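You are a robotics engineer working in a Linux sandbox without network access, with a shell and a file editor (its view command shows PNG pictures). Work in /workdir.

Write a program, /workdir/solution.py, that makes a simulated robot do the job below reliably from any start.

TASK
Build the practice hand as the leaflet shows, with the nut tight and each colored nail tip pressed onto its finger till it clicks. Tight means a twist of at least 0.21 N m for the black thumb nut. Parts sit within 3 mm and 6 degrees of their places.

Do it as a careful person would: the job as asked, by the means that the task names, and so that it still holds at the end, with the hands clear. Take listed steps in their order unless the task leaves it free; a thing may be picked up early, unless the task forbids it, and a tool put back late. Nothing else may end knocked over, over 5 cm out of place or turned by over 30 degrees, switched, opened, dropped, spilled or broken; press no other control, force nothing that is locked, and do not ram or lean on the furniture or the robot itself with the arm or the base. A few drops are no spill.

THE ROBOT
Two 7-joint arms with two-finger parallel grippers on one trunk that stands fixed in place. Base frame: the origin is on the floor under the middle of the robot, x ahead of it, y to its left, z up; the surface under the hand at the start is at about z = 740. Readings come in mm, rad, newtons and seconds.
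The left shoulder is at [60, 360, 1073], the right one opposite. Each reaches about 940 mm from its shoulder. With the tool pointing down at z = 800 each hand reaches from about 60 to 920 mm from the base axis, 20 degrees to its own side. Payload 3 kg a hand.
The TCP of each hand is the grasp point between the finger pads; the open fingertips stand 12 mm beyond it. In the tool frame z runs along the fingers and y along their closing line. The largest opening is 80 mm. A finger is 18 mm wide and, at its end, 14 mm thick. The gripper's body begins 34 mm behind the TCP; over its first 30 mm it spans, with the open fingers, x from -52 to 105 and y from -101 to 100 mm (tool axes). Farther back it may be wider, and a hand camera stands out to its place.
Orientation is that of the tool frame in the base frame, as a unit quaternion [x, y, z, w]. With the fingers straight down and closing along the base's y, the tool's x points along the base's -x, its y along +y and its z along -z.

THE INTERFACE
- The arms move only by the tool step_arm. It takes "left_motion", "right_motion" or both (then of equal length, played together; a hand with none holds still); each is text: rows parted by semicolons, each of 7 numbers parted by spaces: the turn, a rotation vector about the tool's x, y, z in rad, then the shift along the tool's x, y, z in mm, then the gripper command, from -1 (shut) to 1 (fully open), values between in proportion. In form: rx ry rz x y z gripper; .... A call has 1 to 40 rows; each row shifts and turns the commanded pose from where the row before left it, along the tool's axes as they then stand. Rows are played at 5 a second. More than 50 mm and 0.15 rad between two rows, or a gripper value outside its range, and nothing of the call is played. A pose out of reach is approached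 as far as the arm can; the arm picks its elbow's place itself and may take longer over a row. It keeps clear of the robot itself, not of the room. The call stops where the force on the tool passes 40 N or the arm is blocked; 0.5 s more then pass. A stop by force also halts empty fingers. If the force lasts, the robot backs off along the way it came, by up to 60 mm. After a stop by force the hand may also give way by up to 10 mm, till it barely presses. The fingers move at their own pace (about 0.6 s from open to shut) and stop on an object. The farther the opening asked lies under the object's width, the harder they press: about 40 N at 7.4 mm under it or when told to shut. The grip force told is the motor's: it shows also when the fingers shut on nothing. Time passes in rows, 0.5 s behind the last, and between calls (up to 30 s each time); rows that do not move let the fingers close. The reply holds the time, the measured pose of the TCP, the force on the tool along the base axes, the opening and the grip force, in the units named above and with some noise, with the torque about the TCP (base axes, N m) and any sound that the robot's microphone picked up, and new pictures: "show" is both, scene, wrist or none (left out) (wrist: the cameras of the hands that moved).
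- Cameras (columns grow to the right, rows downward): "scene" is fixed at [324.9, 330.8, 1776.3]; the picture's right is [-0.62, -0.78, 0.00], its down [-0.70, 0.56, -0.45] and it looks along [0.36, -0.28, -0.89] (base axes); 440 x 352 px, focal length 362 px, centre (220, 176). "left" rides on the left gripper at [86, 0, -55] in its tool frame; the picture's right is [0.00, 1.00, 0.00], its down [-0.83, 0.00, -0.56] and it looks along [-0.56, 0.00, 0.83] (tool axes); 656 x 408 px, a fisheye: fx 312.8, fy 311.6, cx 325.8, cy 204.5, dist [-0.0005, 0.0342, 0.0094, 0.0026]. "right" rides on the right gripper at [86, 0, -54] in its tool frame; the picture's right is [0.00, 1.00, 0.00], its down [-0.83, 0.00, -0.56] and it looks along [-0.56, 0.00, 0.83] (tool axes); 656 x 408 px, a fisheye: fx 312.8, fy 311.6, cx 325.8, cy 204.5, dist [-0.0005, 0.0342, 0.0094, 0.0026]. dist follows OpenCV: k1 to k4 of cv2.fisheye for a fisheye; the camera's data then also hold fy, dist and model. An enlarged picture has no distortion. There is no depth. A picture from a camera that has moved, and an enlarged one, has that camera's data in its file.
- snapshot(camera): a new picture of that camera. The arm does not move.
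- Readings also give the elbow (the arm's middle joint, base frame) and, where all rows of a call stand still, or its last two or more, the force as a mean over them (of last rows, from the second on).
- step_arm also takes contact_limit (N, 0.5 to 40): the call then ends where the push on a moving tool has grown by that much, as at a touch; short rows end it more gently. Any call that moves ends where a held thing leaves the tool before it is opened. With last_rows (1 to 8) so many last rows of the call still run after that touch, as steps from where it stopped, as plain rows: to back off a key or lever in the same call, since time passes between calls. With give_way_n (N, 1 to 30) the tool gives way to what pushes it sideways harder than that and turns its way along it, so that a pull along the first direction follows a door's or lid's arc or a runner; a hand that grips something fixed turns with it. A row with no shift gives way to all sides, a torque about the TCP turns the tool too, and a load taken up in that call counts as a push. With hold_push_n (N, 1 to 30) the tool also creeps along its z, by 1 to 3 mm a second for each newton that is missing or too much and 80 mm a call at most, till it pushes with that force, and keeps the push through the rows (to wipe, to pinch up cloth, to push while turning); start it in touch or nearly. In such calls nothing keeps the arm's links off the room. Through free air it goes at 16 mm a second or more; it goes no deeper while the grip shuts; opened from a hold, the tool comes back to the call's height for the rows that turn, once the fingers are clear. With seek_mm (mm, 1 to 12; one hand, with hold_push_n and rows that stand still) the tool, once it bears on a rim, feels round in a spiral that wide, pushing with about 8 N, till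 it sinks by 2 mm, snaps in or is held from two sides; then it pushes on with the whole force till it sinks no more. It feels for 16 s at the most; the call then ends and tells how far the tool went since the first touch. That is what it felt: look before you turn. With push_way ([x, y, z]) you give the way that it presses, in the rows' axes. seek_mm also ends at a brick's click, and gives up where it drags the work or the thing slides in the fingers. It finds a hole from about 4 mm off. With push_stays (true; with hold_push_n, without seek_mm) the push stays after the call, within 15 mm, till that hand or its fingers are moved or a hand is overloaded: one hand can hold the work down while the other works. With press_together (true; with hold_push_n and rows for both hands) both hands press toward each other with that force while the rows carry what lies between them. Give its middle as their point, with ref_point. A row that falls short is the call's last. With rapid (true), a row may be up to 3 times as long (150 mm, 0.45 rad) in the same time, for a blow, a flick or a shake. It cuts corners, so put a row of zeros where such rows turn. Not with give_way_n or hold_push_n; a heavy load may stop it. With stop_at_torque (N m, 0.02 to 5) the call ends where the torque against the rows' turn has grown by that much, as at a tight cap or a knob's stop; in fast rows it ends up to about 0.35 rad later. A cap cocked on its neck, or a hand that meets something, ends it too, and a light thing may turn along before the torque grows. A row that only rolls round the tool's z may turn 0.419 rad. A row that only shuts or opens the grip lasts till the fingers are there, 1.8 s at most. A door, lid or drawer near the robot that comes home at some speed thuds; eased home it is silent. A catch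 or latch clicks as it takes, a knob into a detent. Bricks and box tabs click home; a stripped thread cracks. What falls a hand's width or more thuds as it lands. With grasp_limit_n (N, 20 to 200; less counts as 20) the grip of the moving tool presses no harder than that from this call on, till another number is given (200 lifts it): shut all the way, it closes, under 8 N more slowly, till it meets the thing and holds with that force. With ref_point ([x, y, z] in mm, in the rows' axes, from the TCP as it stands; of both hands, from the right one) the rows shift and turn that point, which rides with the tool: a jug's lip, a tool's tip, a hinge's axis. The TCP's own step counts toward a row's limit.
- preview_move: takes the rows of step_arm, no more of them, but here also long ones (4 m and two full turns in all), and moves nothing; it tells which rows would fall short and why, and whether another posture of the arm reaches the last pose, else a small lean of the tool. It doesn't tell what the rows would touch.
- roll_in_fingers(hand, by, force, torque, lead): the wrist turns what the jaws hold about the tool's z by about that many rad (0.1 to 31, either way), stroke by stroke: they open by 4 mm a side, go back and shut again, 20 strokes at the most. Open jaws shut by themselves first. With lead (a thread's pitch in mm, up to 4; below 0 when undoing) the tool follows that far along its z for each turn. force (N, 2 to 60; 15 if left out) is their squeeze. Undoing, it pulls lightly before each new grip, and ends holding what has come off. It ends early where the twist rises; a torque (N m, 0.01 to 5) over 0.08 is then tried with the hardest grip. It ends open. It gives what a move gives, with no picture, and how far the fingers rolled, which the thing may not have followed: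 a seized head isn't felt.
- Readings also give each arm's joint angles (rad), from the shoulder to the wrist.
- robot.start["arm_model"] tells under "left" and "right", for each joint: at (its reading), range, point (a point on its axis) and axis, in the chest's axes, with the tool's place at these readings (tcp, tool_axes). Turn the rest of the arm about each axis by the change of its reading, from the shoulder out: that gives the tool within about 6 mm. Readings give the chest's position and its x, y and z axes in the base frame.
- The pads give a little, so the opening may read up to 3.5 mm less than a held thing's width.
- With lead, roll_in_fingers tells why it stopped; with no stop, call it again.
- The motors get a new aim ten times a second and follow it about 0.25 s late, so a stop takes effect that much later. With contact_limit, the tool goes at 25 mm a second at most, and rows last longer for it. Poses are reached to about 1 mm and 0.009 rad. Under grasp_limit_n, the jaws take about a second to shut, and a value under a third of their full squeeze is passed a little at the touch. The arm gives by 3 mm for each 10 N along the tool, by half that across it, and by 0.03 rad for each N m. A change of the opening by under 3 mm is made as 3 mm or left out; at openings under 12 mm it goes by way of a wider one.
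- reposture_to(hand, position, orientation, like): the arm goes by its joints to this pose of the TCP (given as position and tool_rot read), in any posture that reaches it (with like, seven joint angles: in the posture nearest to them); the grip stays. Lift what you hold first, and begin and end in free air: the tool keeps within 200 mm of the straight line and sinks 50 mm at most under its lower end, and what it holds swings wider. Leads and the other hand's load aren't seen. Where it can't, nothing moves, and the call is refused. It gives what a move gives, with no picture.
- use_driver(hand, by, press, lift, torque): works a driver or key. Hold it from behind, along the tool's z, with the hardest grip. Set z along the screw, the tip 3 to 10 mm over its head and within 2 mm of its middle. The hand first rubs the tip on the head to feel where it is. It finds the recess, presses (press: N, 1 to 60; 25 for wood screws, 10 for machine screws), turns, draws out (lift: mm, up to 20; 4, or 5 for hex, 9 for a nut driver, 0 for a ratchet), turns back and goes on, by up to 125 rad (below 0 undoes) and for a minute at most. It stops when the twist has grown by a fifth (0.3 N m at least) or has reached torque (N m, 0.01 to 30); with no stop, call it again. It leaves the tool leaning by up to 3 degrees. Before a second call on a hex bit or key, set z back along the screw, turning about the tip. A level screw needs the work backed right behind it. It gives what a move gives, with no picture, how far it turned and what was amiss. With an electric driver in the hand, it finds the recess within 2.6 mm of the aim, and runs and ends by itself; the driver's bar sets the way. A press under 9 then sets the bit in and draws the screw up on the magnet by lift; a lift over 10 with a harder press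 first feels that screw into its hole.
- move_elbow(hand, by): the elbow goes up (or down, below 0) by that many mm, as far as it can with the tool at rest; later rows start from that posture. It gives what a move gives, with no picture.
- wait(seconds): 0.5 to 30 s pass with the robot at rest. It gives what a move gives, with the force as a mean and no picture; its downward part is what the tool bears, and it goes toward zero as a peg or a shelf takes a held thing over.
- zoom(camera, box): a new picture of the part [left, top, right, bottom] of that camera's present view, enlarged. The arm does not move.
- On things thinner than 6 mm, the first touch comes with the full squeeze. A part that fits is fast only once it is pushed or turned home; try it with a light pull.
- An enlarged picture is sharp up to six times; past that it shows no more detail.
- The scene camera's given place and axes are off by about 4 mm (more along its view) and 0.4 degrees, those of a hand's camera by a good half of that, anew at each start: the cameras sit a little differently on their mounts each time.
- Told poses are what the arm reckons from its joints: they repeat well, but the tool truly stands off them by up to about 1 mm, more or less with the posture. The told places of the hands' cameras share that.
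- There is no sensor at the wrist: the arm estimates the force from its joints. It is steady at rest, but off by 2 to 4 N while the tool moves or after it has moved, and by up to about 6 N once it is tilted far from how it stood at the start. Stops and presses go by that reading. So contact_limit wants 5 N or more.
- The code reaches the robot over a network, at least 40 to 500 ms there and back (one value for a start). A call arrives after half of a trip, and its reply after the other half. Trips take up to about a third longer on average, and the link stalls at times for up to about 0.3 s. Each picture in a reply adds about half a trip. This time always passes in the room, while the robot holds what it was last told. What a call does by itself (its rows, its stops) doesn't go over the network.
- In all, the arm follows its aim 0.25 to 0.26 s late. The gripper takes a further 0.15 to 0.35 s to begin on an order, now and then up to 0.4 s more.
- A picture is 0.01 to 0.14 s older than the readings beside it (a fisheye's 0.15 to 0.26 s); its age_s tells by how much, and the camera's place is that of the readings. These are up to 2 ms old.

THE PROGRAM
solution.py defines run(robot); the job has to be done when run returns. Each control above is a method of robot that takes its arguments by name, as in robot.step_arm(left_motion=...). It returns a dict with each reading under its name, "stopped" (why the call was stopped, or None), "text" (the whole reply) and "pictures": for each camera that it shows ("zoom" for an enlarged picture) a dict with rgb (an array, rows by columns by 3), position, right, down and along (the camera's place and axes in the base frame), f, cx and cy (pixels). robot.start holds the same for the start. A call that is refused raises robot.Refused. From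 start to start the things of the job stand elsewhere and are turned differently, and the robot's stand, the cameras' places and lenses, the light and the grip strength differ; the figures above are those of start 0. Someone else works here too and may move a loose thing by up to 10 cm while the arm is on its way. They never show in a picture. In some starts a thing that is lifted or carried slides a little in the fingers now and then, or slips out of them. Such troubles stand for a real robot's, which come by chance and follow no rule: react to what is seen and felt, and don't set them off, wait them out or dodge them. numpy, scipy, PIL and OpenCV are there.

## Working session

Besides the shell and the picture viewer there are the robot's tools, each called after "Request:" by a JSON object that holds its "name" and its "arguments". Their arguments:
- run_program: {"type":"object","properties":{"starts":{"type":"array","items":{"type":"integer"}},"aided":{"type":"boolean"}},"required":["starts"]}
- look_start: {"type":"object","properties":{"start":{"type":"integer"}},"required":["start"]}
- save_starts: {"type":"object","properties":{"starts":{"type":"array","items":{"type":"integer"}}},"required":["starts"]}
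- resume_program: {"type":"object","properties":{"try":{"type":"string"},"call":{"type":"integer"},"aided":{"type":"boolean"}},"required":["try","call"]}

Start 0 reads:
time_s: 0.0
left_position: [413.1, 379.7, 1078.7]
left_tool_rot: [0.0, 1.0, 0.0, 0.0]
left_force: [0.0, 0.0, 0.0]
left_moment: [0.0, 0.0, 0.0]
left_width: 80.1
left_finger_force: 0.1
left_joint angles: [-0.012, -0.62, -0.04, 2.639, -0.026, 1.122, -0.033]
left_elbow: [-56.0, 362.1, 1378.1]
right_position: [655.8, -136.0, 1035.8]
right_tool_rot: [0.0, 1.0, 0.0, 0.0]
right_force: [0.0, 0.0, 0.0]
right_moment: [0.0, 0.0, 0.0]
right_width: 80.1
right_finger_force: 0.0
right_joint angles: [0.278, 0.297, 0.093, 1.766, -0.03, 1.08, 0.38]
right_elbow: [223.1, -305.8, 1350.8]
chest position: [0.0, -0.0, 1073.1]
chest axes: [[1.0, -0.0002, 0.0], [0.0002, 1.0, 0.0], [0.0, 0.0, 1.0]]
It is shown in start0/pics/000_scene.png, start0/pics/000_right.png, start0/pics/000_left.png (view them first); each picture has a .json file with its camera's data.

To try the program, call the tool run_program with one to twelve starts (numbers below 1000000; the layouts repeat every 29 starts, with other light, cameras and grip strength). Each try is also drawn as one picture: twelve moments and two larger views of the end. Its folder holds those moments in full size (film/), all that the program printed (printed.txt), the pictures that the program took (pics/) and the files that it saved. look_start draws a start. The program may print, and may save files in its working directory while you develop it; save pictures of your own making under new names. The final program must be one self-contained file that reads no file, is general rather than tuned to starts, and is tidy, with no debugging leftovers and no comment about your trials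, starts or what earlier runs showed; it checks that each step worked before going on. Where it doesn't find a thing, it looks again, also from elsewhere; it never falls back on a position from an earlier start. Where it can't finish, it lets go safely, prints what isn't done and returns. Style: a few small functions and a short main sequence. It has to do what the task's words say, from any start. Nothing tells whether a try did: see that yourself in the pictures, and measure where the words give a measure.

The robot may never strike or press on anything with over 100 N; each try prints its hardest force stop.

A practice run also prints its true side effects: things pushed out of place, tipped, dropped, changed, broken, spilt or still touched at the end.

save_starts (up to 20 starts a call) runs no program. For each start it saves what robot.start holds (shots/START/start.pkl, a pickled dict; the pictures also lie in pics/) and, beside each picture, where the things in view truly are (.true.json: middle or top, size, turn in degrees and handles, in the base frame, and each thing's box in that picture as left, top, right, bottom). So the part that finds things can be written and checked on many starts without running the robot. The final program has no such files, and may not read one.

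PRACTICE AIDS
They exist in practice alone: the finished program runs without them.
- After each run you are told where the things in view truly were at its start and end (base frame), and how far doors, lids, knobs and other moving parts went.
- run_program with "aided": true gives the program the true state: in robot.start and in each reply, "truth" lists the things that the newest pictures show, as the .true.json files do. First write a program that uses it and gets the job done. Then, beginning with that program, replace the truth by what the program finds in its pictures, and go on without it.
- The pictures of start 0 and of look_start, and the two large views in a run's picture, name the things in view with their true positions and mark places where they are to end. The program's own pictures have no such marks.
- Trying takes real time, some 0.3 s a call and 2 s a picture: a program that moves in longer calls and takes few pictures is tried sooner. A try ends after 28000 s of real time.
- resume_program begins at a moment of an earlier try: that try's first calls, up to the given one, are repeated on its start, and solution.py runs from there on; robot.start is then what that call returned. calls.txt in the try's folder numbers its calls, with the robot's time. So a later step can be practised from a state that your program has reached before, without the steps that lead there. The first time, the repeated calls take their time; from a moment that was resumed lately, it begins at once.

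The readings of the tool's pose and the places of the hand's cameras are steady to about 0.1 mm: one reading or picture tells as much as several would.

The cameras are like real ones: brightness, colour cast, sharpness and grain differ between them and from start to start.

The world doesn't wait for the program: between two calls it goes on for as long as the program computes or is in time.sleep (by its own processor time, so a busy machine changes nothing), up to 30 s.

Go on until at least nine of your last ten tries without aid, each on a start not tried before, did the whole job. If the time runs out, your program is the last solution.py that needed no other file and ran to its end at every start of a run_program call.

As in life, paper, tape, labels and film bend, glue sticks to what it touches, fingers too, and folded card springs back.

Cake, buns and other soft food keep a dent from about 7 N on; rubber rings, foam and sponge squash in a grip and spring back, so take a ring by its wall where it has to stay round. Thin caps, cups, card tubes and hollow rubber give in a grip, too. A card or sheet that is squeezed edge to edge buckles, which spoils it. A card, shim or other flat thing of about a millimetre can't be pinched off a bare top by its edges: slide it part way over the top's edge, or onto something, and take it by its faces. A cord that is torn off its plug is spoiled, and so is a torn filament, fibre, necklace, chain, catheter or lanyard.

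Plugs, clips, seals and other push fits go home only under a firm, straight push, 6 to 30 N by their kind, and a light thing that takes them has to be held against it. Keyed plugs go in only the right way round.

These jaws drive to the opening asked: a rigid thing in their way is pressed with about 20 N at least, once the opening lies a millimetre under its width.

```bash
cd /workdir; ls -laR . | head -50; cat start0/pics/*.json; nproc; free -g
```

```text
.:
total 16
drwxr-xr-x  4 agent agent 4096 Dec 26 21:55 .
drwxr-xr-x 22 root  root  4096 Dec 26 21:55 ..
drwxr-xr-x  2 agent agent 4096 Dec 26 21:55 pics
drwxr-xr-x  3 agent agent 4096 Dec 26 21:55 start0

./pics:
total 8
drwxr-xr-x 2 agent agent 4096 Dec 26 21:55 .
drwxr-xr-x 4 agent agent 4096 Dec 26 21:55 ..

./start0:
total 12
drwxr-xr-x 3 agent agent 4096 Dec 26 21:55 .
drwxr-xr-x 4 agent agent 4096 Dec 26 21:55 ..
drwxr-xr-x 2 agent agent 4096 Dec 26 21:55 pics

./start0/pics:
total 984
drwxr-xr-x 2 agent agent   4096 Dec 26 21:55 .
drwxr-xr-x 3 agent agent   4096 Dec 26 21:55 ..
-rw-r--r-- 1 agent agent    268 Jan  1  1970 000_left.json
-rw-r--r-- 1 agent agent 345077 Jan  1  1970 000_left.png
-rw-r--r-- 1 agent agent    272 Jan  1  1970 000_right.json
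-rw-r--r-- 1 agent agent 375671 Jan  1  1970 000_right.png
-rw-r--r-- 1 agent agent    197 Jan  1  1970 000_scene.json
-rw-r--r-- 1 agent agent 259286 Jan  1  1970 000_scene.png
{"position": [327.1, 380.2, 1133.0], "right": [0.0003, 1.0, -0.0004], "down": [0.8267, -0.0, 0.5627], "along": [0.5627, -0.0005, -0.8267], "f": 312.8, "cx": 325.8, "cy": 204.5, "fy": 311.6, "dist": [-0.0005, 0.0342, 0.0094, 0.0026], "model": "fisheye", "age_s": 0.207}{"position": [570.5, -136.0, 1091.2], "right": [0.0017, 1.0, -0.0002], "down": [0.8268, -0.0013, 0.5625], "along": [0.5625, -0.0011, -0.8268], "f": 312.8, "cx": 325.8, "cy": 204.5, "fy": 311.6, "dist": [-0.0005, 0.0342, 0.0094, 0.0026], "model": "fisheye", "age_s": 0.192}{"position": [324.9, 330.8, 1776.3], "right": [-0.6232, -0.7821, 0.0], "down": [-0.6966, 0.5551, -0.4546], "along": [0.3555, -0.2833, -0.8907], "f": 362.0, "cx": 220.0, "cy": 176.0, "age_s": 0.058}2
               total        used        free      shared  buff/cache   available
Mem:               3           0           3           0           0           3
Swap:              0           0           0
```

View /workdir/start0/pics/000_scene.png

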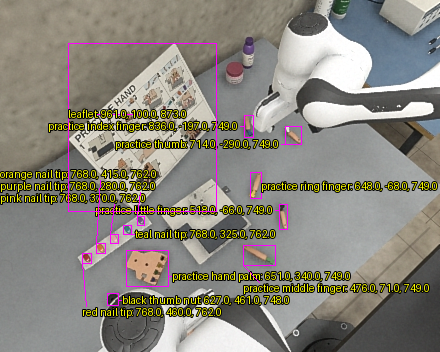

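View /workdir/start0/pics/000_right.png

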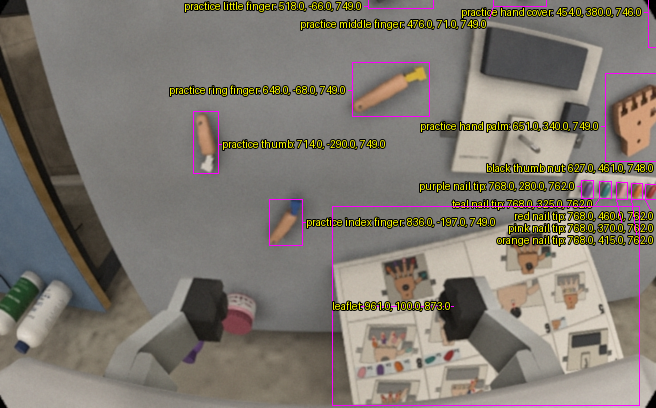

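View /workdir/start0/pics/000_left.png

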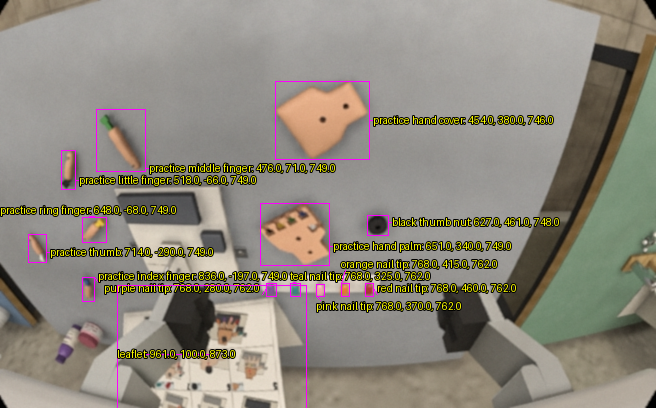

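Request:
{"name": "save_starts", "arguments": {"starts": [0,1,2,3,4,5,6,7,8,9,10,11,12,13,14,15,16,17,18,19]}}

```text
shots/0: start.pkl, pics/000_scene.true.json, pics/000_right.true.json, pics/000_left.true.json
shots/1: start.pkl, pics/000_scene.true.json, pics/000_right.true.json, pics/000_left.true.json
shots/2: start.pkl, pics/000_scene.true.json, pics/000_right.true.json, pics/000_left.true.json
shots/3: start.pkl, pics/000_scene.true.json, pics/000_right.true.json, pics/000_left.true.json
shots/4: start.pkl, pics/000_scene.true.json, pics/000_right.true.json, pics/000_left.true.json
shots/5: start.pkl, pics/000_scene.true.json, pics/000_right.true.json, pics/000_left.true.json
shots/6: start.pkl, pics/000_scene.true.json, pics/000_right.true.json, pics/000_left.true.json
shots/7: start.pkl, pics/000_scene.true.json, pics/000_right.true.json, pics/000_left.true.json
shots/8: start.pkl, pics/000_scene.true.json, pics/000_right.true.json, pics/000_left.true.json
shots/9: start.pkl, pics/000_scene.true.json, pics/000_right.true.json, pics/000_left.true.json
shots/10: start.pkl, pics/000_scene.true.json, pics/000_right.true.json, pics/000_left.true.json
shots/11: start.pkl, pics/000_scene.true.json, pics/000_right.true.json, pics/000_left.true.json
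shots/12: start.pkl, pics/000_scene.true.json, pics/000_right.true.json, pics/000_left.true.json
shots/13: start.pkl, pics/000_scene.true.json, pics/000_right.true.json, pics/000_left.true.json
shots/14: start.pkl, pics/000_scene.true.json, pics/000_right.true.json, pics/000_left.true.json
shots/15: start.pkl, pics/000_scene.true.json, pics/000_right.true.json, pics/000_left.true.json
shots/16: start.pkl, pics/000_scene.true.json, pics/000_right.true.json, pics/000_left.true.json
shots/17: start.pkl, pics/000_scene.true.json, pics/000_right.true.json, pics/000_left.true.json
shots/18: start.pkl, pics/000_scene.true.json, pics/000_right.true.json, pics/000_left.true.json
shots/19: start.pkl, pics/000_scene.true.json, pics/000_right.true.json, pics/000_left.true.json
```

```bash
cd /workdir; ls shots/0 shots/0/pics; cat shots/0/pics/000_scene.true.json; python -c "
import pickle
d=pickle.load(open('shots/0/start.pkl','rb'))
for k,v in d.items():
    if k!='pictures': print(k,v)
print(d['pictures'].keys(), {k:v for k,v in d['pictures']['left'].items() if k!='rgb'})
"; python -V; pip list 2>/dev/null
```

```text
shots/0:
pics
start.pkl

shots/0/pics:
000_left.json
000_left.png
000_left.true.json
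000_right.json
000_right.png
000_right.true.json
000_scene.json
000_scene.png
000_scene.true.json
{"time_s": 0.0, "things": [{"name": "practice hand palm", "centre": [651.0, 340.0, 749.0], "size": [86.0, 100.0, 18.0], "yaw": -58.0, "tilt": 0, "foot_top_z": [740.0, 758.0], "box": [126, 250, 168, 286]}, {"name": "practice hand cover", "centre": [454.0, 380.0, 746.0], "size": [86.0, 100.0, 13.0], "yaw": 32.0, "tilt": 0, "foot_top_z": [740.0, 753.0]}, {"name": "practice thumb", "centre": [714.0, -290.0, 749.0], "size": [25.0, 75.0, 18.0], "yaw": -86.0, "tilt": 0, "foot_top_z": [740.0, 758.0], "box": [285, 126, 301, 144]}, {"name": "practice index finger", "centre": [836.0, -197.0, 749.0], "size": [22.0, 89.0, 18.0], "yaw": 58.0, "tilt": 0, "foot_top_z": [740.0, 758.0], "box": [244, 115, 253, 137]}, {"name": "practice middle finger", "centre": [476.0, 71.0, 749.0], "size": [18.0, 97.0, 18.0], "yaw": 111.0, "tilt": 0, "foot_top_z": [740.0, 758.0], "box": [243, 245, 275, 265]}, {"name": "practice ring finger", "centre": [648.0, -68.0, 749.0], "size": [19.0, 91.0, 18.0], "yaw": 35.0, "tilt": 0, "foot_top_z": [740.0, 758.0], "box": [250, 172, 261, 198]}, {"name": "practice little finger", "centre": [518.0, -66.0, 749.0], "size": [22.0, 77.0, 18.0], "yaw": -120.0, "tilt": 0, "foot_top_z": [740.0, 758.0], "box": [279, 204, 287, 229]}, {"name": "black thumb nut", "centre": [627.0, 461.0, 748.0], "size": [32.0, 32.0, 16.0], "yaw": -142.0, "tilt": 0, "foot_top_z": [740.0, 756.0], "box": [107, 293, 118, 305]}, {"name": "teal nail tip", "centre": [768.0, 325.0, 762.0], "size": [16.0, 27.0, 7.0], "yaw": -90.0, "tilt": 0, "foot_top_z": [758.0, 765.0], "box": [123, 225, 131, 234]}, {"name": "red nail tip", "centre": [768.0, 460.0, 762.0], "size": [16.0, 27.0, 7.0], "yaw": -90.0, "tilt": 0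, "foot_top_z": [758.0, 765.0], "box": [82, 253, 91, 263]}, {"name": "pink nail tip", "centre": [768.0, 370.0, 762.0], "size": [16.0, 27.0, 7.0], "yaw": -90.0, "tilt": 0, "foot_top_z": [758.0, 765.0], "box": [110, 234, 118, 243]}, {"name": "purple nail tip", "centre": [768.0, 280.0, 762.0], "size": [16.0, 27.0, 7.0], "yaw": -90.0, "tilt": 0, "foot_top_z": [758.0, 765.0], "box": [137, 216, 144, 225]}, {"name": "orange nail tip", "centre": [768.0, 415.0, 762.0], "size": [16.0, 27.0, 7.0], "yaw": -90.0, "tilt": 0, "foot_top_z": [758.0, 765.0], "box": [96, 243, 105, 253]}, {"name": "leaflet", "centre": [961.0, 100.0, 873.0], "size": [420.0, 193.0, 265.0], "yaw": -75.0, "tilt": 0, "foot_top_z": [740.0, 1005.0], "box": [68, 43, 216, 211]}]}stopped None
text time_s: 0.0
left_position: [413.1, 379.7, 1078.7]
left_tool_rot: [0.0, 1.0, 0.0, 0.0]
left_force: [0.0, 0.0, 0.0]
left_moment: [0.0, 0.0, 0.0]
left_width: 80.1
left_finger_force: 0.1
left_joint angles: [-0.012, -0.62, -0.04, 2.639, -0.026, 1.122, -0.033]
left_elbow: [-56.0, 362.1, 1378.1]
right_position: [655.8, -136.0, 1035.8]
right_tool_rot: [0.0, 1.0, 0.0, 0.0]
right_force: [0.0, 0.0, 0.0]
right_moment: [0.0, 0.0, 0.0]
right_width: 80.1
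right_finger_force: 0.0
right_joint angles: [0.278, 0.297, 0.093, 1.766, -0.03, 1.08, 0.38]
right_elbow: [223.1, -305.8, 1350.8]
chest position: [0.0, -0.0, 1073.1]
chest axes: [[1.0, -0.0002, 0.0], [0.0002, 1.0, 0.0], [0.0, 0.0, 1.0]]
time_s 0.0
left_position [413.1, 379.7, 1078.7]
left_tool_rot [0.0, 1.0, 0.0, 0.0]
left_force [0.0, 0.0, 0.0]
left_moment [0.0, 0.0, 0.0]
left_width 80.1
left_finger_force 0.1
left_joint angles [-0.012, -0.62, -0.04, 2.639, -0.026, 1.122, -0.033]
left_elbow [-56.0, 362.1, 1378.1]
right_position [655.8, -136.0, 1035.8]
right_tool_rot [0.0, 1.0, 0.0, 0.0]
right_force [0.0, 0.0, 0.0]
right_moment [0.0, 0.0, 0.0]
right_width 80.1
right_finger_force 0.0
right_joint angles [0.278, 0.297, 0.093, 1.766, -0.03, 1.08, 0.38]
right_elbow [223.1, -305.8, 1350.8]
chest position [0.0, -0.0, 1073.1]
chest axes [[1.0, -0.0002, 0.0], [0.0002, 1.0, 0.0], [0.0, 0.0, 1.0]]
arm_model {'left': {'at': [-0.01187, -0.61924, -0.04032, 2.63876, -0.02583, 1.1219, -0.03281], 'range': [[-2.86234, 2.86234], [-1.72788, 1.72788], [-2.86234, 2.86234], [0.10472, 3.03687], [-2.86234, 2.86234], [-0.57596, 3.12414], [-3.64774, 2.07694]], 'point': [[60.0, 360.0, 0.0], [60.0, 360.0, 0.0], [-123.4, 357.8, 257.3], [-56.3, 362.0, 305.2], [325.1, 376.9, 212.8], [325.1, 376.9, 212.8], [413.1, 379.8, 105.8]], 'axis': [[0.0, 0.0, -1.0], [-0.0119, 0.9999, 0.0], [0.5804, 0.0069, -0.8143], [-0.0447, 0.9987, -0.0234], [-0.9004, -0.0301, 0.434], [-0.0336, 0.9994, -0.0002], [0.0001, 0.0002, 1.0]], 'slides': [False, False, False, False, False, False, False], 'tcp': [413.1, 379.8, 5.8], 'tool_axes': [[-1.0, -0.0007, 0.0001], [-0.0007, 1.0, -0.0002], [-0.0001, -0.0002, -1.0]]}, 'right': {'at': [0.27698, 0.29758, 0.09198, 1.7661, -0.03037, 1.07949, 0.37978], 'range': [[-2.86234, 2.86234], [-1.72788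, 1.72788], [-2.86234, 2.86234], [0.10472, 3.03687], [-2.86234, 2.86234], [-0.57596, 3.12414], [-3.64774, 2.07694]], 'point': [[60.0, -360.0, 0.0], [60.0, -360.0, 0.0], [149.1, -334.7, 302.1], [222.6, -305.9, 278.0], [574.2, -168.5, 169.6], [574.2, -168.5, 169.6], [655.9, -135.9, 62.6]], 'axis': [[0.0, 0.0, 1.0], [-0.2734, 0.9619, 0.0], [0.282, 0.0801, 0.9561], [-0.3567, 0.9338, 0.0269], [0.819, 0.3265, -0.4718], [-0.3702, 0.9289, 0.0001], [-0.0001, 0.0, -1.0]], 'slides': [False, False, False, False, False, False, False], 'tcp': [655.9, -135.9, -37.4], 'tool_axes': [[-1.0, 0.0005, 0.0001], [0.0005, 1.0, 0.0], [-0.0001, 0.0, -1.0]]}}
dict_keys(['scene', 'right', 'left']) {'position': array([ 327.1,  380.2, 1133. ]), 'right': array([ 3.e-04,  1.e+00, -4.e-04]), 'down': array([ 0.8267, -0.    ,  0.5627]), 'along': array([ 5.627e-01, -5.000e-04, -8.267e-01]), 'f': 312.8, 'cx': 325.8, 'cy': 204.5, 'fy': 311.6, 'dist': array([-0.0005,  0.0342,  0.0094,  0.0026]), 'model': 'fisheye', 'age_s': 0.207}
Python 3.13.15
```

```bash
cd /workdir; python - <<'E'
import json,glob,pickle
import numpy as np, cv2, scipy
print(np.__version__,cv2.__version__,scipy.__version__)
for s in range(20):
    T={}
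    for c in ['scene','left','right']:
        for t in json.load(open(f'shots/{s}/pics/000_{c}.true.json'))['things']: T[t['name']]=t
    d=pickle.load(open(f'shots/{s}/start.pkl','rb'))
    print('==',s,d['left_position'],d['right_position'],d['chest position'],d['chest axes'][0], d['pictures']['scene']['position'])
    for n,t in T.items(): print('   ',n,t['centre'],t['size'],t['yaw'],t['tilt'])
E
```

```text
2.3.5 4.12.0 1.16.1
== 0 [413.1, 379.7, 1078.7] [655.8, -136.0, 1035.8] [0.0, -0.0, 1073.1] [1.0, -0.0002, 0.0] [ 324.9  330.8 1776.3]
    practice hand palm [651.0, 340.0, 749.0] [86.0, 100.0, 18.0] -58.0 0
    practice hand cover [454.0, 380.0, 746.0] [86.0, 100.0, 13.0] 32.0 0
    practice thumb [714.0, -290.0, 749.0] [25.0, 75.0, 18.0] -86.0 0
    practice index finger [836.0, -197.0, 749.0] [22.0, 89.0, 18.0] 58.0 0
    practice middle finger [476.0, 71.0, 749.0] [18.0, 97.0, 18.0] 111.0 0
    practice ring finger [648.0, -68.0, 749.0] [19.0, 91.0, 18.0] 35.0 0
    practice little finger [518.0, -66.0, 749.0] [22.0, 77.0, 18.0] -120.0 0
    black thumb nut [627.0, 461.0, 748.0] [32.0, 32.0, 16.0] -142.0 0
    teal nail tip [768.0, 325.0, 762.0] [16.0, 27.0, 7.0] -90.0 0
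    red nail tip [768.0, 460.0, 762.0] [16.0, 27.0, 7.0] -90.0 0
    pink nail tip [768.0, 370.0, 762.0] [16.0, 27.0, 7.0] -90.0 0
    purple nail tip [768.0, 280.0, 762.0] [16.0, 27.0, 7.0] -90.0 0
    orange nail tip [768.0, 415.0, 762.0] [16.0, 27.0, 7.0] -90.0 0
    leaflet [961.0, 100.0, 873.0] [420.0, 193.0, 265.0] -75.0 0
== 1 [653.4, 238.9, 1102.9] [527.8, -262.9, 1098.5] [-0.0, 0.1, 1072.9] [1.0, -0.0002, 0.0] [ 160.6 1131.4 1614.3]
    practice hand palm [551.0, 94.0, 749.0] [86.0, 100.0, 18.0] 6.0 0
    practice hand cover [666.0, 377.0, 746.0] [86.0, 100.0, 13.0] -15.0 0
    practice thumb [856.0, -60.0, 749.0] [25.0, 75.0, 18.0] -10.0 0
    practice index finger [593.0, -258.0, 749.0] [22.0, 89.0, 18.0] -13.0 0
    practice middle finger [860.0, -430.0, 749.0] [18.0, 97.0, 18.0] 63.0 0
    practice ring finger [847.0, -167.0, 749.0] [19.0, 91.0, 18.0] 172.0 0
    practice little finger [467.0, -301.0, 749.0] [22.0, 77.0, 18.0] 138.0 0
    black thumb nut [644.0, 122.0, 748.0] [32.0, 32.0, 16.0] -122.0 0
    teal nail tip [823.0, 156.0, 762.0] [16.0, 27.0, 7.0] -101.0 0
    red nail tip [849.0, 289.0, 762.0] [16.0, 27.0, 7.0] -101.0 0
    pink nail tip [832.0, 200.0, 762.0] [16.0, 27.0, 7.0] -101.0 0
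    purple nail tip [815.0, 112.0, 762.0] [16.0, 27.0, 7.0] -101.0 0
    orange nail tip [840.0, 245.0, 762.0] [16.0, 27.0, 7.0] -101.0 0
    nail tip holder [833.0, 200.0, 751.0] [224.0, 48.0, 22.0] -101.0 0
== 2 [502.4, 254.2, 1062.6] [644.1, -193.4, 1014.3] [0.1, -0.1, 1073.0] [1.0, -0.0002, 0.0] [1.2000e+00 9.4870e+02 1.6657e+03]
    practice hand palm [631.0, 260.0, 749.0] [86.0, 100.0, 18.0] 112.0 0
    practice hand cover [628.0, 445.0, 746.0] [86.0, 100.0, 13.0] 23.0 0
    practice thumb [687.0, -191.0, 749.0] [25.0, 75.0, 18.0] -88.0 0
    practice index finger [654.0, -418.0, 749.0] [22.0, 89.0, 18.0] -76.0 0
    practice middle finger [839.0, -288.0, 749.0] [18.0, 97.0, 18.0] -42.0 0
    practice ring finger [660.0, -118.0, 749.0] [19.0, 91.0, 18.0] -56.0 0
    practice little finger [645.0, -296.0, 749.0] [22.0, 77.0, 18.0] 139.0 0
    black thumb nut [840.0, 479.0, 748.0] [32.0, 32.0, 16.0] 25.0 0
    teal nail tip [793.0, 234.0, 762.0] [16.0, 27.0, 7.0] -92.0 0
    red nail tip [797.0, 369.0, 762.0] [16.0, 27.0, 7.0] -92.0 0
    pink nail tip [794.0, 279.0, 762.0] [16.0, 27.0, 7.0] -92.0 0
    purple nail tip [792.0, 189.0, 762.0] [16.0, 27.0, 7.0] -92.0 0
    orange nail tip [796.0, 324.0, 762.0] [16.0, 27.0, 7.0] -92.0 0
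    leaflet [977.0, 16.0, 873.0] [420.0, 193.0, 265.0] -84.0 0
    nail tip holder [796.0, 279.0, 751.0] [224.0, 48.0, 22.0] -92.0 0
== 3 [555.1, 390.5, 1070.2] [406.0, -58.2, 1105.6] [-0.1, 0.0, 1072.9] [1.0, 0.0, 0.0] [  24.9  613.1 2000.8]
    practice hand palm [434.0, 287.0, 749.0] [86.0, 100.0, 18.0] -8.0 0
    practice hand cover [417.0, 431.0, 746.0] [86.0, 100.0, 13.0] 174.0 0
    practice thumb [561.0, -388.0, 749.0] [25.0, 75.0, 18.0] 10.0 0
    practice index finger [714.0, -257.0, 749.0] [22.0, 89.0, 18.0] 102.0 0
    practice middle finger [469.0, -241.0, 749.0] [18.0, 97.0, 18.0] 21.0 0
    practice ring finger [681.0, -133.0, 749.0] [19.0, 91.0, 18.0] -8.0 0
    practice little finger [572.0, -232.0, 749.0] [22.0, 77.0, 18.0] -7.0 0
    black thumb nut [849.0, 386.0, 748.0] [32.0, 32.0, 16.0] 91.0 0
    teal nail tip [675.0, 337.0, 762.0] [16.0, 27.0, 7.0] -84.0 0
    red nail tip [662.0, 471.0, 762.0] [16.0, 27.0, 7.0] -84.0 0
    pink nail tip [671.0, 381.0, 762.0] [16.0, 27.0, 7.0] -84.0 0
    purple nail tip [680.0, 292.0, 762.0] [16.0, 27.0, 7.0] -84.0 0
    orange nail tip [666.0, 426.0, 762.0] [16.0, 27.0, 7.0] -84.0 0
    nail tip holder [673.0, 382.0, 751.0] [224.0, 48.0, 22.0] -84.0 0
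== 4 [635.9, 224.9, 1066.6] [481.0, -215.5, 1098.7] [-0.1, -0.1, 1073.0] [1.0, 0.0, 0.0] [  205.5 -1000.5  1741.2]
    practice hand palm [627.0, 140.0, 749.0] [86.0, 100.0, 18.0] -122.0 0
    practice hand cover [609.0, 302.0, 746.0] [86.0, 100.0, 13.0] -154.0 0
    practice thumb [637.0, -228.0, 749.0] [25.0, 75.0, 18.0] 166.0 0
    practice index finger [807.0, -131.0, 749.0] [22.0, 89.0, 18.0] 35.0 0
    practice middle finger [552.0, -275.0, 749.0] [18.0, 97.0, 18.0] 12.0 0
    practice ring finger [794.0, -407.0, 749.0] [19.0, 91.0, 18.0] 170.0 0
    practice little finger [515.0, -404.0, 749.0] [22.0, 77.0, 18.0] -109.0 0
    black thumb nut [686.0, 440.0, 748.0] [32.0, 32.0, 16.0] 108.0 0
    teal nail tip [804.0, 180.0, 762.0] [16.0, 27.0, 7.0] -101.0 0
    red nail tip [830.0, 313.0, 762.0] [16.0, 27.0, 7.0] -101.0 0
    pink nail tip [813.0, 224.0, 762.0] [16.0, 27.0, 7.0] -101.0 0
    purple nail tip [796.0, 136.0, 762.0] [16.0, 27.0, 7.0] -101.0 0
    orange nail tip [822.0, 269.0, 762.0] [16.0, 27.0, 7.0] -101.0 0
    nail tip holder [815.0, 224.0, 751.0] [224.0, 48.0, 22.0] -101.0 0
== 5 [500.8, 205.9, 1075.6] [511.0, -198.6, 1009.6] [0.1, 0.2, 1073.0] [1.0, 0.0, 0.0] [ -25.  -869.9 1165.4]
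    practice hand palm [611.0, 450.0, 749.0] [86.0, 100.0, 18.0] -86.0 0
    practice hand cover [557.0, 304.0, 746.0] [86.0, 100.0, 13.0] -53.0 0
    practice thumb [762.0, -287.0, 749.0] [25.0, 75.0, 18.0] -4.0 0
    practice index finger [435.0, -386.0, 749.0] [22.0, 89.0, 18.0] 62.0 0
    practice middle finger [620.0, -292.0, 749.0] [18.0, 97.0, 18.0] -5.0 0
    practice ring finger [739.0, -181.0, 749.0] [19.0, 91.0, 18.0] 135.0 0
    practice little finger [677.0, -528.0, 749.0] [22.0, 77.0, 18.0] -25.0 0
    black thumb nut [483.0, 182.0, 748.0] [32.0, 32.0, 16.0] 15.0 0
    teal nail tip [790.0, 167.0, 762.0] [16.0, 27.0, 7.0] -89.0 0
    red nail tip [788.0, 302.0, 762.0] [16.0, 27.0, 7.0] -89.0 0
    pink nail tip [789.0, 212.0, 762.0] [16.0, 27.0, 7.0] -89.0 0
    purple nail tip [790.0, 122.0, 762.0] [16.0, 27.0, 7.0] -89.0 0
    orange nail tip [789.0, 257.0, 762.0] [16.0, 27.0, 7.0] -89.0 0
    nail tip holder [791.0, 212.0, 751.0] [224.0, 48.0, 22.0] -89.0 0
== 6 [560.4, 321.9, 1056.2] [671.3, -162.0, 1075.5] [-0.1, 0.0, 1072.9] [1.0, -0.0002, 0.0] [ -20.3 -931.4 1552.6]
    practice hand palm [847.0, 301.0, 749.0] [86.0, 100.0, 18.0] -90.0 0
    practice hand cover [620.0, 372.0, 746.0] [86.0, 100.0, 13.0] -56.0 0
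    practice thumb [798.0, 111.0, 749.0] [25.0, 75.0, 18.0] 46.0 0
    practice index finger [473.0, -44.0, 749.0] [22.0, 89.0, 18.0] -62.0 0
    practice middle finger [554.0, -340.0, 749.0] [18.0, 97.0, 18.0] 143.0 0
    practice ring finger [588.0, -206.0, 749.0] [19.0, 91.0, 18.0] -124.0 0
    practice little finger [786.0, -133.0, 749.0] [22.0, 77.0, 18.0] 76.0 0
    black thumb nut [749.0, 438.0, 748.0] [32.0, 32.0, 16.0] 171.0 0
    teal nail tip [736.0, 234.0, 762.0] [16.0, 27.0, 7.0] -97.0 0
    red nail tip [753.0, 368.0, 762.0] [16.0, 27.0, 7.0] -97.0 0
    pink nail tip [741.0, 278.0, 762.0] [16.0, 27.0, 7.0] -97.0 0
    purple nail tip [730.0, 189.0, 762.0] [16.0, 27.0, 7.0] -97.0 0
    orange nail tip [747.0, 323.0, 762.0] [16.0, 27.0, 7.0] -97.0 0
    nail tip holder [743.0, 278.0, 751.0] [224.0, 48.0, 22.0] -97.0 0
    leaflet [968.0, -84.0, 873.0] [420.0, 193.0, 265.0] -84.0 0
== 7 [557.6, 239.0, 1065.5] [544.5, -304.1, 1076.6] [0.0, 0.1, 1072.9] [1.0, -0.0002, 0.0] [ 521.9 -811.4 1531. ]
    practice hand palm [672.0, 87.0, 749.0] [86.0, 100.0, 18.0] -90.0 0
    practice hand cover [763.0, 449.0, 746.0] [86.0, 100.0, 13.0] -69.0 0
    practice thumb [817.0, -254.0, 749.0] [25.0, 75.0, 18.0] -173.0 0
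    practice index finger [486.0, -426.0, 749.0] [22.0, 89.0, 18.0] -150.0 0
    practice middle finger [604.0, -272.0, 749.0] [18.0, 97.0, 18.0] -11.0 0
    practice ring finger [710.0, -454.0, 749.0] [19.0, 91.0, 18.0] 169.0 0
    practice little finger [747.0, -352.0, 749.0] [22.0, 77.0, 18.0] -56.0 0
    black thumb nut [447.0, 303.0, 748.0] [32.0, 32.0, 16.0] 151.0 0
    teal nail tip [806.0, 108.0, 762.0] [16.0, 27.0, 7.0] -74.0 0
    red nail tip [768.0, 238.0, 762.0] [16.0, 27.0, 7.0] -74.0 0
    pink nail tip [793.0, 151.0, 762.0] [16.0, 27.0, 7.0] -74.0 0
    purple nail tip [818.0, 65.0, 762.0] [16.0, 27.0, 7.0] -74.0 0
    orange nail tip [780.0, 194.0, 762.0] [16.0, 27.0, 7.0] -74.0 0
    nail tip holder [795.0, 152.0, 751.0] [224.0, 48.0, 22.0] -74.0 0
== 8 [568.5, 293.2, 1020.2] [552.1, -247.9, 1064.2] [0.2, -0.1, 1073.0] [1.0, -0.0002, 0.0] [ 353.5 -170.6 1884.2]
    practice hand palm [501.0, 100.0, 749.0] [86.0, 100.0, 18.0] -15.0 0
    practice hand cover [642.0, 333.0, 746.0] [86.0, 100.0, 13.0] 34.0 0
    practice thumb [604.0, -487.0, 749.0] [25.0, 75.0, 18.0] -157.0 0
    practice index finger [794.0, -282.0, 749.0] [22.0, 89.0, 18.0] 126.0 0
    practice middle finger [706.0, -224.0, 749.0] [18.0, 97.0, 18.0] 1.0 0
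    practice ring finger [511.0, -308.0, 749.0] [19.0, 91.0, 18.0] -137.0 0
    practice little finger [661.0, -360.0, 749.0] [22.0, 77.0, 18.0] 6.0 0
    black thumb nut [747.0, 375.0, 748.0] [32.0, 32.0, 16.0] 61.0 0
    teal nail tip [794.0, 154.0, 762.0] [16.0, 27.0, 7.0] -84.0 0
    red nail tip [780.0, 288.0, 762.0] [16.0, 27.0, 7.0] -84.0 0
    pink nail tip [789.0, 198.0, 762.0] [16.0, 27.0, 7.0] -84.0 0
    purple nail tip [799.0, 109.0, 762.0] [16.0, 27.0, 7.0] -84.0 0
    orange nail tip [785.0, 243.0, 762.0] [16.0, 27.0, 7.0] -84.0 0
    nail tip holder [791.0, 199.0, 751.0] [224.0, 48.0, 22.0] -84.0 0
== 9 [480.8, 210.7, 1033.0] [565.5, -295.1, 1086.4] [-0.1, -0.0, 1072.9] [1.0, 0.0, 0.0] [   95.7 -1106.   1538.2]
    practice hand palm [500.0, 156.0, 749.0] [86.0, 100.0, 18.0] 34.0 0
    practice hand cover [464.0, 300.0, 746.0] [86.0, 100.0, 13.0] -21.0 0
    practice thumb [467.0, -228.0, 749.0] [25.0, 75.0, 18.0] 14.0 0
    practice index finger [640.0, -466.0, 749.0] [22.0, 89.0, 18.0] -96.0 0
    practice middle finger [750.0, -168.0, 749.0] [18.0, 97.0, 18.0] 14.0 0
    practice ring finger [722.0, -285.0, 749.0] [19.0, 91.0, 18.0] 42.0 0
    practice little finger [510.0, -394.0, 749.0] [22.0, 77.0, 18.0] -111.0 0
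    black thumb nut [626.0, 89.0, 748.0] [32.0, 32.0, 16.0] 68.0 0
    teal nail tip [750.0, 152.0, 762.0] [16.0, 27.0, 7.0] -99.0 0
    red nail tip [771.0, 286.0, 762.0] [16.0, 27.0, 7.0] -99.0 0
    pink nail tip [757.0, 197.0, 762.0] [16.0, 27.0, 7.0] -99.0 0
    purple nail tip [744.0, 108.0, 762.0] [16.0, 27.0, 7.0] -99.0 0
    orange nail tip [764.0, 241.0, 762.0] [16.0, 27.0, 7.0] -99.0 0
    nail tip holder [759.0, 196.0, 751.0] [224.0, 48.0, 22.0] -99.0 0
    leaflet [905.0, -161.0, 873.0] [420.0, 193.0, 265.0] -90.0 0
== 10 [550.3, 195.2, 1040.4] [599.6, -232.0, 1008.0] [-0.0, 0.1, 1073.1] [1.0, -0.0002, 0.0] [ 115.6 1023.1 1675.6]
    practice hand palm [498.0, 152.0, 749.0] [86.0, 100.0, 18.0] -96.0 0
    practice hand cover [632.0, 358.0, 746.0] [86.0, 100.0, 13.0] 167.0 0
    practice thumb [661.0, -223.0, 749.0] [25.0, 75.0, 18.0] 146.0 0
    practice index finger [446.0, -338.0, 749.0] [22.0, 89.0, 18.0] -103.0 0
    practice middle finger [587.0, -279.0, 749.0] [18.0, 97.0, 18.0] -21.0 0
    practice ring finger [535.0, -172.0, 749.0] [19.0, 91.0, 18.0] -107.0 0
    practice little finger [773.0, -237.0, 749.0] [22.0, 77.0, 18.0] -98.0 0
    black thumb nut [679.0, 141.0, 748.0] [32.0, 32.0, 16.0] 73.0 0
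    teal nail tip [802.0, 104.0, 762.0] [16.0, 27.0, 7.0] -90.0 0
    red nail tip [801.0, 239.0, 762.0] [16.0, 27.0, 7.0] -90.0 0
    pink nail tip [801.0, 149.0, 762.0] [16.0, 27.0, 7.0] -90.0 0
    purple nail tip [802.0, 59.0, 762.0] [16.0, 27.0, 7.0] -90.0 0
    orange nail tip [801.0, 194.0, 762.0] [16.0, 27.0, 7.0] -90.0 0
    nail tip holder [803.0, 149.0, 751.0] [224.0, 48.0, 22.0] -90.0 0
    leaflet [948.0, -50.0, 873.0] [420.0, 193.0, 265.0] -88.0 0
== 11 [558.4, 186.8, 1050.5] [597.4, -236.4, 1005.1] [-0.0, 0.0, 1072.9] [1.0, -0.0002, 0.0] [ 332.8 -200.7 1909.9]
    practice hand palm [524.0, 139.0, 749.0] [86.0, 100.0, 18.0] 7.0 0
    practice hand cover [655.0, 446.0, 746.0] [86.0, 100.0, 13.0] -43.0 0
    practice thumb [610.0, -247.0, 749.0] [25.0, 75.0, 18.0] 142.0 0
    practice index finger [517.0, -524.0, 749.0] [22.0, 89.0, 18.0] -111.0 0
    practice middle finger [470.0, -302.0, 749.0] [18.0, 97.0, 18.0] -135.0 0
    practice ring finger [530.0, -396.0, 749.0] [19.0, 91.0, 18.0] 125.0 0
    practice little finger [732.0, -197.0, 749.0] [22.0, 77.0, 18.0] -82.0 0
    black thumb nut [630.0, 201.0, 748.0] [32.0, 32.0, 16.0] -152.0 0
    teal nail tip [735.0, 156.0, 762.0] [16.0, 27.0, 7.0] -95.0 0
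    red nail tip [746.0, 291.0, 762.0] [16.0, 27.0, 7.0] -95.0 0
    pink nail tip [739.0, 201.0, 762.0] [16.0, 27.0, 7.0] -95.0 0
    purple nail tip [732.0, 111.0, 762.0] [16.0, 27.0, 7.0] -95.0 0
    orange nail tip [743.0, 246.0, 762.0] [16.0, 27.0, 7.0] -95.0 0
    nail tip holder [741.0, 201.0, 751.0] [224.0, 48.0, 22.0] -95.0 0
    leaflet [911.0, -122.0, 873.0] [420.0, 193.0, 265.0] -94.0 0
== 12 [460.9, 241.3, 1051.5] [620.7, -191.3, 1022.5] [-0.1, -0.1, 1073.1] [1.0, 0.0, 0.0] [ 350.9  888.2 1796.4]
    practice hand palm [705.0, 173.0, 749.0] [86.0, 100.0, 18.0] 65.0 0
    practice hand cover [633.0, 309.0, 746.0] [86.0, 100.0, 13.0] 16.0 0
    practice thumb [716.0, -270.0, 749.0] [25.0, 75.0, 18.0] 135.0 0
    practice index finger [798.0, -269.0, 749.0] [22.0, 89.0, 18.0] 156.0 0
    practice middle finger [759.0, -396.0, 749.0] [18.0, 97.0, 18.0] 82.0 0
    practice ring finger [819.0, -155.0, 749.0] [19.0, 91.0, 18.0] 142.0 0
    practice little finger [650.0, -402.0, 749.0] [22.0, 77.0, 18.0] 76.0 0
    black thumb nut [736.0, 408.0, 748.0] [32.0, 32.0, 16.0] -90.0 0
    teal nail tip [825.0, 200.0, 762.0] [16.0, 27.0, 7.0] -91.0 0
    red nail tip [826.0, 335.0, 762.0] [16.0, 27.0, 7.0] -91.0 0
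    pink nail tip [825.0, 245.0, 762.0] [16.0, 27.0, 7.0] -91.0 0
    purple nail tip [824.0, 155.0, 762.0] [16.0, 27.0, 7.0] -91.0 0
    orange nail tip [826.0, 290.0, 762.0] [16.0, 27.0, 7.0] -91.0 0
    leaflet [1014.0, -77.0, 873.0] [420.0, 193.0, 265.0] -93.0 0
== 13 [531.6, 254.6, 1101.5] [548.5, -111.6, 1072.2] [0.1, 0.0, 1073.4] [1.0, 0.0, 0.0] [ 230.3 1099.1 1711.5]
    practice hand palm [584.0, 270.0, 749.0] [86.0, 100.0, 18.0] -177.0 0
    practice hand cover [714.0, 517.0, 746.0] [86.0, 100.0, 13.0] -12.0 0
    practice thumb [623.0, -233.0, 749.0] [25.0, 75.0, 18.0] -6.0 0
    practice index finger [725.0, -136.0, 749.0] [22.0, 89.0, 18.0] -157.0 0
    practice middle finger [742.0, -237.0, 749.0] [18.0, 97.0, 18.0] -89.0 0
    practice ring finger [640.0, -127.0, 749.0] [19.0, 91.0, 18.0] -156.0 0
    practice little finger [722.0, -331.0, 749.0] [22.0, 77.0, 18.0] 164.0 0
    black thumb nut [495.0, 319.0, 748.0] [32.0, 32.0, 16.0] -57.0 0
    teal nail tip [839.0, 272.0, 762.0] [16.0, 27.0, 7.0] -104.0 0
    red nail tip [873.0, 403.0, 762.0] [16.0, 27.0, 7.0] -104.0 0
    pink nail tip [850.0, 315.0, 762.0] [16.0, 27.0, 7.0] -104.0 0
    purple nail tip [828.0, 228.0, 762.0] [16.0, 27.0, 7.0] -104.0 0
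    orange nail tip [862.0, 359.0, 762.0] [16.0, 27.0, 7.0] -104.0 0
    leaflet [922.0, -41.0, 873.0] [420.0, 193.0, 265.0] -93.0 0
== 14 [527.2, 364.8, 1062.1] [590.1, -159.6, 1006.1] [0.0, -0.1, 1073.1] [1.0, -0.0002, 0.0] [   26.2 -1001.7  1589.9]
    practice hand palm [607.0, 259.0, 749.0] [86.0, 100.0, 18.0] 14.0 0
    practice hand cover [438.0, 384.0, 746.0] [86.0, 100.0, 13.0] 132.0 0
    practice thumb [473.0, -66.0, 749.0] [25.0, 75.0, 18.0] 177.0 0
    practice index finger [661.0, -283.0, 749.0] [22.0, 89.0, 18.0] -173.0 0
    practice middle finger [647.0, -105.0, 749.0] [18.0, 97.0, 18.0] -65.0 0
    practice ring finger [571.0, -396.0, 749.0] [19.0, 91.0, 18.0] 153.0 0
    practice little finger [799.0, -179.0, 749.0] [22.0, 77.0, 18.0] 29.0 0
    black thumb nut [806.0, 158.0, 748.0] [32.0, 32.0, 16.0] 168.0 0
    teal nail tip [734.0, 291.0, 762.0] [16.0, 27.0, 7.0] -99.0 0
    red nail tip [756.0, 424.0, 762.0] [16.0, 27.0, 7.0] -99.0 0
    pink nail tip [741.0, 335.0, 762.0] [16.0, 27.0, 7.0] -99.0 0
    purple nail tip [727.0, 247.0, 762.0] [16.0, 27.0, 7.0] -99.0 0
    orange nail tip [748.0, 380.0, 762.0] [16.0, 27.0, 7.0] -99.0 0
    nail tip holder [743.0, 335.0, 751.0] [224.0, 48.0, 22.0] -99.0 0
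    leaflet [982.0, -35.0, 873.0] [420.0, 193.0, 265.0] -88.0 0
== 15 [478.0, 190.2, 1093.9] [500.4, -199.2, 1056.2] [-0.1, 0.1, 1072.9] [1.0, -0.0002, 0.0] [ 218.2 -184.3 1847.5]
    practice hand palm [529.0, 161.0, 749.0] [86.0, 100.0, 18.0] 7.0 0
    practice hand cover [576.0, 350.0, 746.0] [86.0, 100.0, 13.0] 90.0 0
    practice thumb [778.0, -86.0, 749.0] [25.0, 75.0, 18.0] 17.0 0
    practice index finger [774.0, -297.0, 749.0] [22.0, 89.0, 18.0] -15.0 0
    practice middle finger [636.0, -402.0, 749.0] [18.0, 97.0, 18.0] 32.0 0
    practice ring finger [525.0, -153.0, 749.0] [19.0, 91.0, 18.0] -139.0 0
    practice little finger [764.0, -528.0, 749.0] [22.0, 77.0, 18.0] -79.0 0
    black thumb nut [891.0, 254.0, 748.0] [32.0, 32.0, 16.0] -96.0 0
    teal nail tip [764.0, 169.0, 762.0] [16.0, 27.0, 7.0] -89.0 0
    red nail tip [762.0, 304.0, 762.0] [16.0, 27.0, 7.0] -89.0 0
    pink nail tip [763.0, 214.0, 762.0] [16.0, 27.0, 7.0] -89.0 0
    purple nail tip [765.0, 124.0, 762.0] [16.0, 27.0, 7.0] -89.0 0
    orange nail tip [763.0, 259.0, 762.0] [16.0, 27.0, 7.0] -89.0 0
== 16 [557.3, 240.9, 1073.9] [622.1, -149.0, 1102.7] [0.2, 0.0, 1073.0] [1.0, 0.0, 0.0] [ 359.4 -803.4 1433.4]
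    practice hand palm [502.0, 129.0, 749.0] [86.0, 100.0, 18.0] -22.0 0
    practice hand cover [669.0, 288.0, 746.0] [86.0, 100.0, 13.0] -144.0 0
    practice thumb [838.0, -124.0, 749.0] [25.0, 75.0, 18.0] 167.0 0
    practice index finger [517.0, -260.0, 749.0] [22.0, 89.0, 18.0] -66.0 0
    practice middle finger [729.0, -432.0, 749.0] [18.0, 97.0, 18.0] 84.0 0
    practice ring finger [753.0, -276.0, 749.0] [19.0, 91.0, 18.0] 73.0 0
    practice little finger [507.0, -52.0, 749.0] [22.0, 77.0, 18.0] -4.0 0
    black thumb nut [453.0, 285.0, 748.0] [32.0, 32.0, 16.0] -8.0 0
    teal nail tip [818.0, 158.0, 762.0] [16.0, 27.0, 7.0] -82.0 0
    red nail tip [798.0, 292.0, 762.0] [16.0, 27.0, 7.0] -82.0 0
    pink nail tip [811.0, 203.0, 762.0] [16.0, 27.0, 7.0] -82.0 0
    purple nail tip [824.0, 114.0, 762.0] [16.0, 27.0, 7.0] -82.0 0
    orange nail tip [805.0, 247.0, 762.0] [16.0, 27.0, 7.0] -82.0 0
    nail tip holder [813.0, 203.0, 751.0] [224.0, 48.0, 22.0] -82.0 0
== 17 [486.3, 235.2, 1018.4] [609.3, -199.0, 1044.3] [0.1, 0.0, 1073.2] [1.0, 0.0, 0.0] [  38.6 -621.2 1449.9]
    practice hand palm [540.0, 233.0, 749.0] [86.0, 100.0, 18.0] -141.0 0
    practice hand cover [629.0, 399.0, 746.0] [86.0, 100.0, 13.0] -139.0 0
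    practice thumb [626.0, -144.0, 749.0] [25.0, 75.0, 18.0] -144.0 0
    practice index finger [644.0, -347.0, 749.0] [22.0, 89.0, 18.0] -126.0 0
    practice middle finger [781.0, -312.0, 749.0] [18.0, 97.0, 18.0] -12.0 0
    practice ring finger [501.0, -261.0, 749.0] [19.0, 91.0, 18.0] -169.0 0
    practice little finger [431.0, -80.0, 749.0] [22.0, 77.0, 18.0] 116.0 0
    black thumb nut [819.0, 414.0, 748.0] [32.0, 32.0, 16.0] 165.0 0
    teal nail tip [762.0, 189.0, 762.0] [16.0, 27.0, 7.0] -93.0 0
    red nail tip [768.0, 324.0, 762.0] [16.0, 27.0, 7.0] -93.0 0
    pink nail tip [764.0, 234.0, 762.0] [16.0, 27.0, 7.0] -93.0 0
    purple nail tip [760.0, 144.0, 762.0] [16.0, 27.0, 7.0] -93.0 0
    orange nail tip [766.0, 279.0, 762.0] [16.0, 27.0, 7.0] -93.0 0
    nail tip holder [766.0, 234.0, 751.0] [224.0, 48.0, 22.0] -93.0 0
    leaflet [949.0, -1.0, 873.0] [420.0, 193.0, 265.0] -93.0 0
== 18 [472.1, 390.0, 1077.2] [407.3, -52.5, 1082.0] [0.1, 0.1, 1073.1] [1.0, 0.0, 0.0] [ 480.1 -733.  1453.8]
    practice hand palm [771.0, 622.0, 749.0] [86.0, 100.0, 18.0] -86.0 0
    practice hand cover [601.0, 359.0, 746.0] [86.0, 100.0, 13.0] -123.0 0
    practice thumb [548.0, -40.0, 749.0] [25.0, 75.0, 18.0] 156.0 0
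    practice index finger [747.0, -219.0, 749.0] [22.0, 89.0, 18.0] -37.0 0
    practice middle finger [540.0, -327.0, 749.0] [18.0, 97.0, 18.0] 36.0 0
    practice ring finger [713.0, -57.0, 749.0] [19.0, 91.0, 18.0] 108.0 0
    practice little finger [433.0, 20.0, 749.0] [22.0, 77.0, 18.0] -105.0 0
    black thumb nut [876.0, 520.0, 748.0] [32.0, 32.0, 16.0] -64.0 0
    teal nail tip [834.0, 221.0, 762.0] [16.0, 27.0, 7.0] -77.0 0
    red nail tip [804.0, 353.0, 762.0] [16.0, 27.0, 7.0] -77.0 0
    pink nail tip [824.0, 265.0, 762.0] [16.0, 27.0, 7.0] -77.0 0
    purple nail tip [844.0, 177.0, 762.0] [16.0, 27.0, 7.0] -77.0 0
    orange nail tip [814.0, 309.0, 762.0] [16.0, 27.0, 7.0] -77.0 0
== 19 [515.0, 249.7, 1101.7] [632.5, -266.1, 1006.3] [0.1, -0.1, 1073.1] [1.0, -0.0002, 0.0] [ 143.4   14.3 2267.7]
    practice hand palm [471.0, 89.0, 749.0] [86.0, 100.0, 18.0] -131.0 0
    practice hand cover [794.0, 457.0, 746.0] [86.0, 100.0, 13.0] 167.0 0
    practice thumb [792.0, -291.0, 749.0] [25.0, 75.0, 18.0] -28.0 0
    practice index finger [724.0, -475.0, 749.0] [22.0, 89.0, 18.0] -128.0 0
    practice middle finger [461.0, -392.0, 749.0] [18.0, 97.0, 18.0] 14.0 0
    practice ring finger [632.0, -192.0, 749.0] [19.0, 91.0, 18.0] 134.0 0
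    practice little finger [621.0, -290.0, 749.0] [22.0, 77.0, 18.0] -149.0 0
    black thumb nut [605.0, 301.0, 748.0] [32.0, 32.0, 16.0] 112.0 0
    teal nail tip [761.0, 160.0, 762.0] [16.0, 27.0, 7.0] -94.0 0
    red nail tip [769.0, 295.0, 762.0] [16.0, 27.0, 7.0] -94.0 0
    pink nail tip [764.0, 205.0, 762.0] [16.0, 27.0, 7.0] -94.0 0
    purple nail tip [758.0, 115.0, 762.0] [16.0, 27.0, 7.0] -94.0 0
    orange nail tip [766.0, 250.0, 762.0] [16.0, 27.0, 7.0] -94.0 0
    leaflet [942.0, -114.0, 873.0] [420.0, 193.0, 265.0] -87.0 0
    nail tip holder [765.0, 205.0, 751.0] [224.0, 48.0, 22.0] -94.0 0
```

```bash
cd /workdir; mkdir -p v; python - <<'E'
import pickle, numpy as np, cv2
ims=[pickle.load(open(f'shots/{s}/start.pkl','rb'))['pictures']['scene']['rgb'] for s in range(20)]
print([i.shape for i in ims])
M=np.vstack([np.hstack(ims[i*4:i*4+4]) for i in range(5)])
cv2.imwrite('v/m.png',M[:,:,::-1])
E
```

```text
[(352, 440, 3), (352, 440, 3), (352, 440, 3), (352, 440, 3), (352, 440, 3), (352, 440, 3), (352, 440, 3), (352, 440, 3), (352, 440, 3), (352, 440, 3), (352, 440, 3), (352, 440, 3), (352, 440, 3), (352, 440, 3), (352, 440, 3), (352, 440, 3), (352, 440, 3), (352, 440, 3), (352, 440, 3), (352, 440, 3)]
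```

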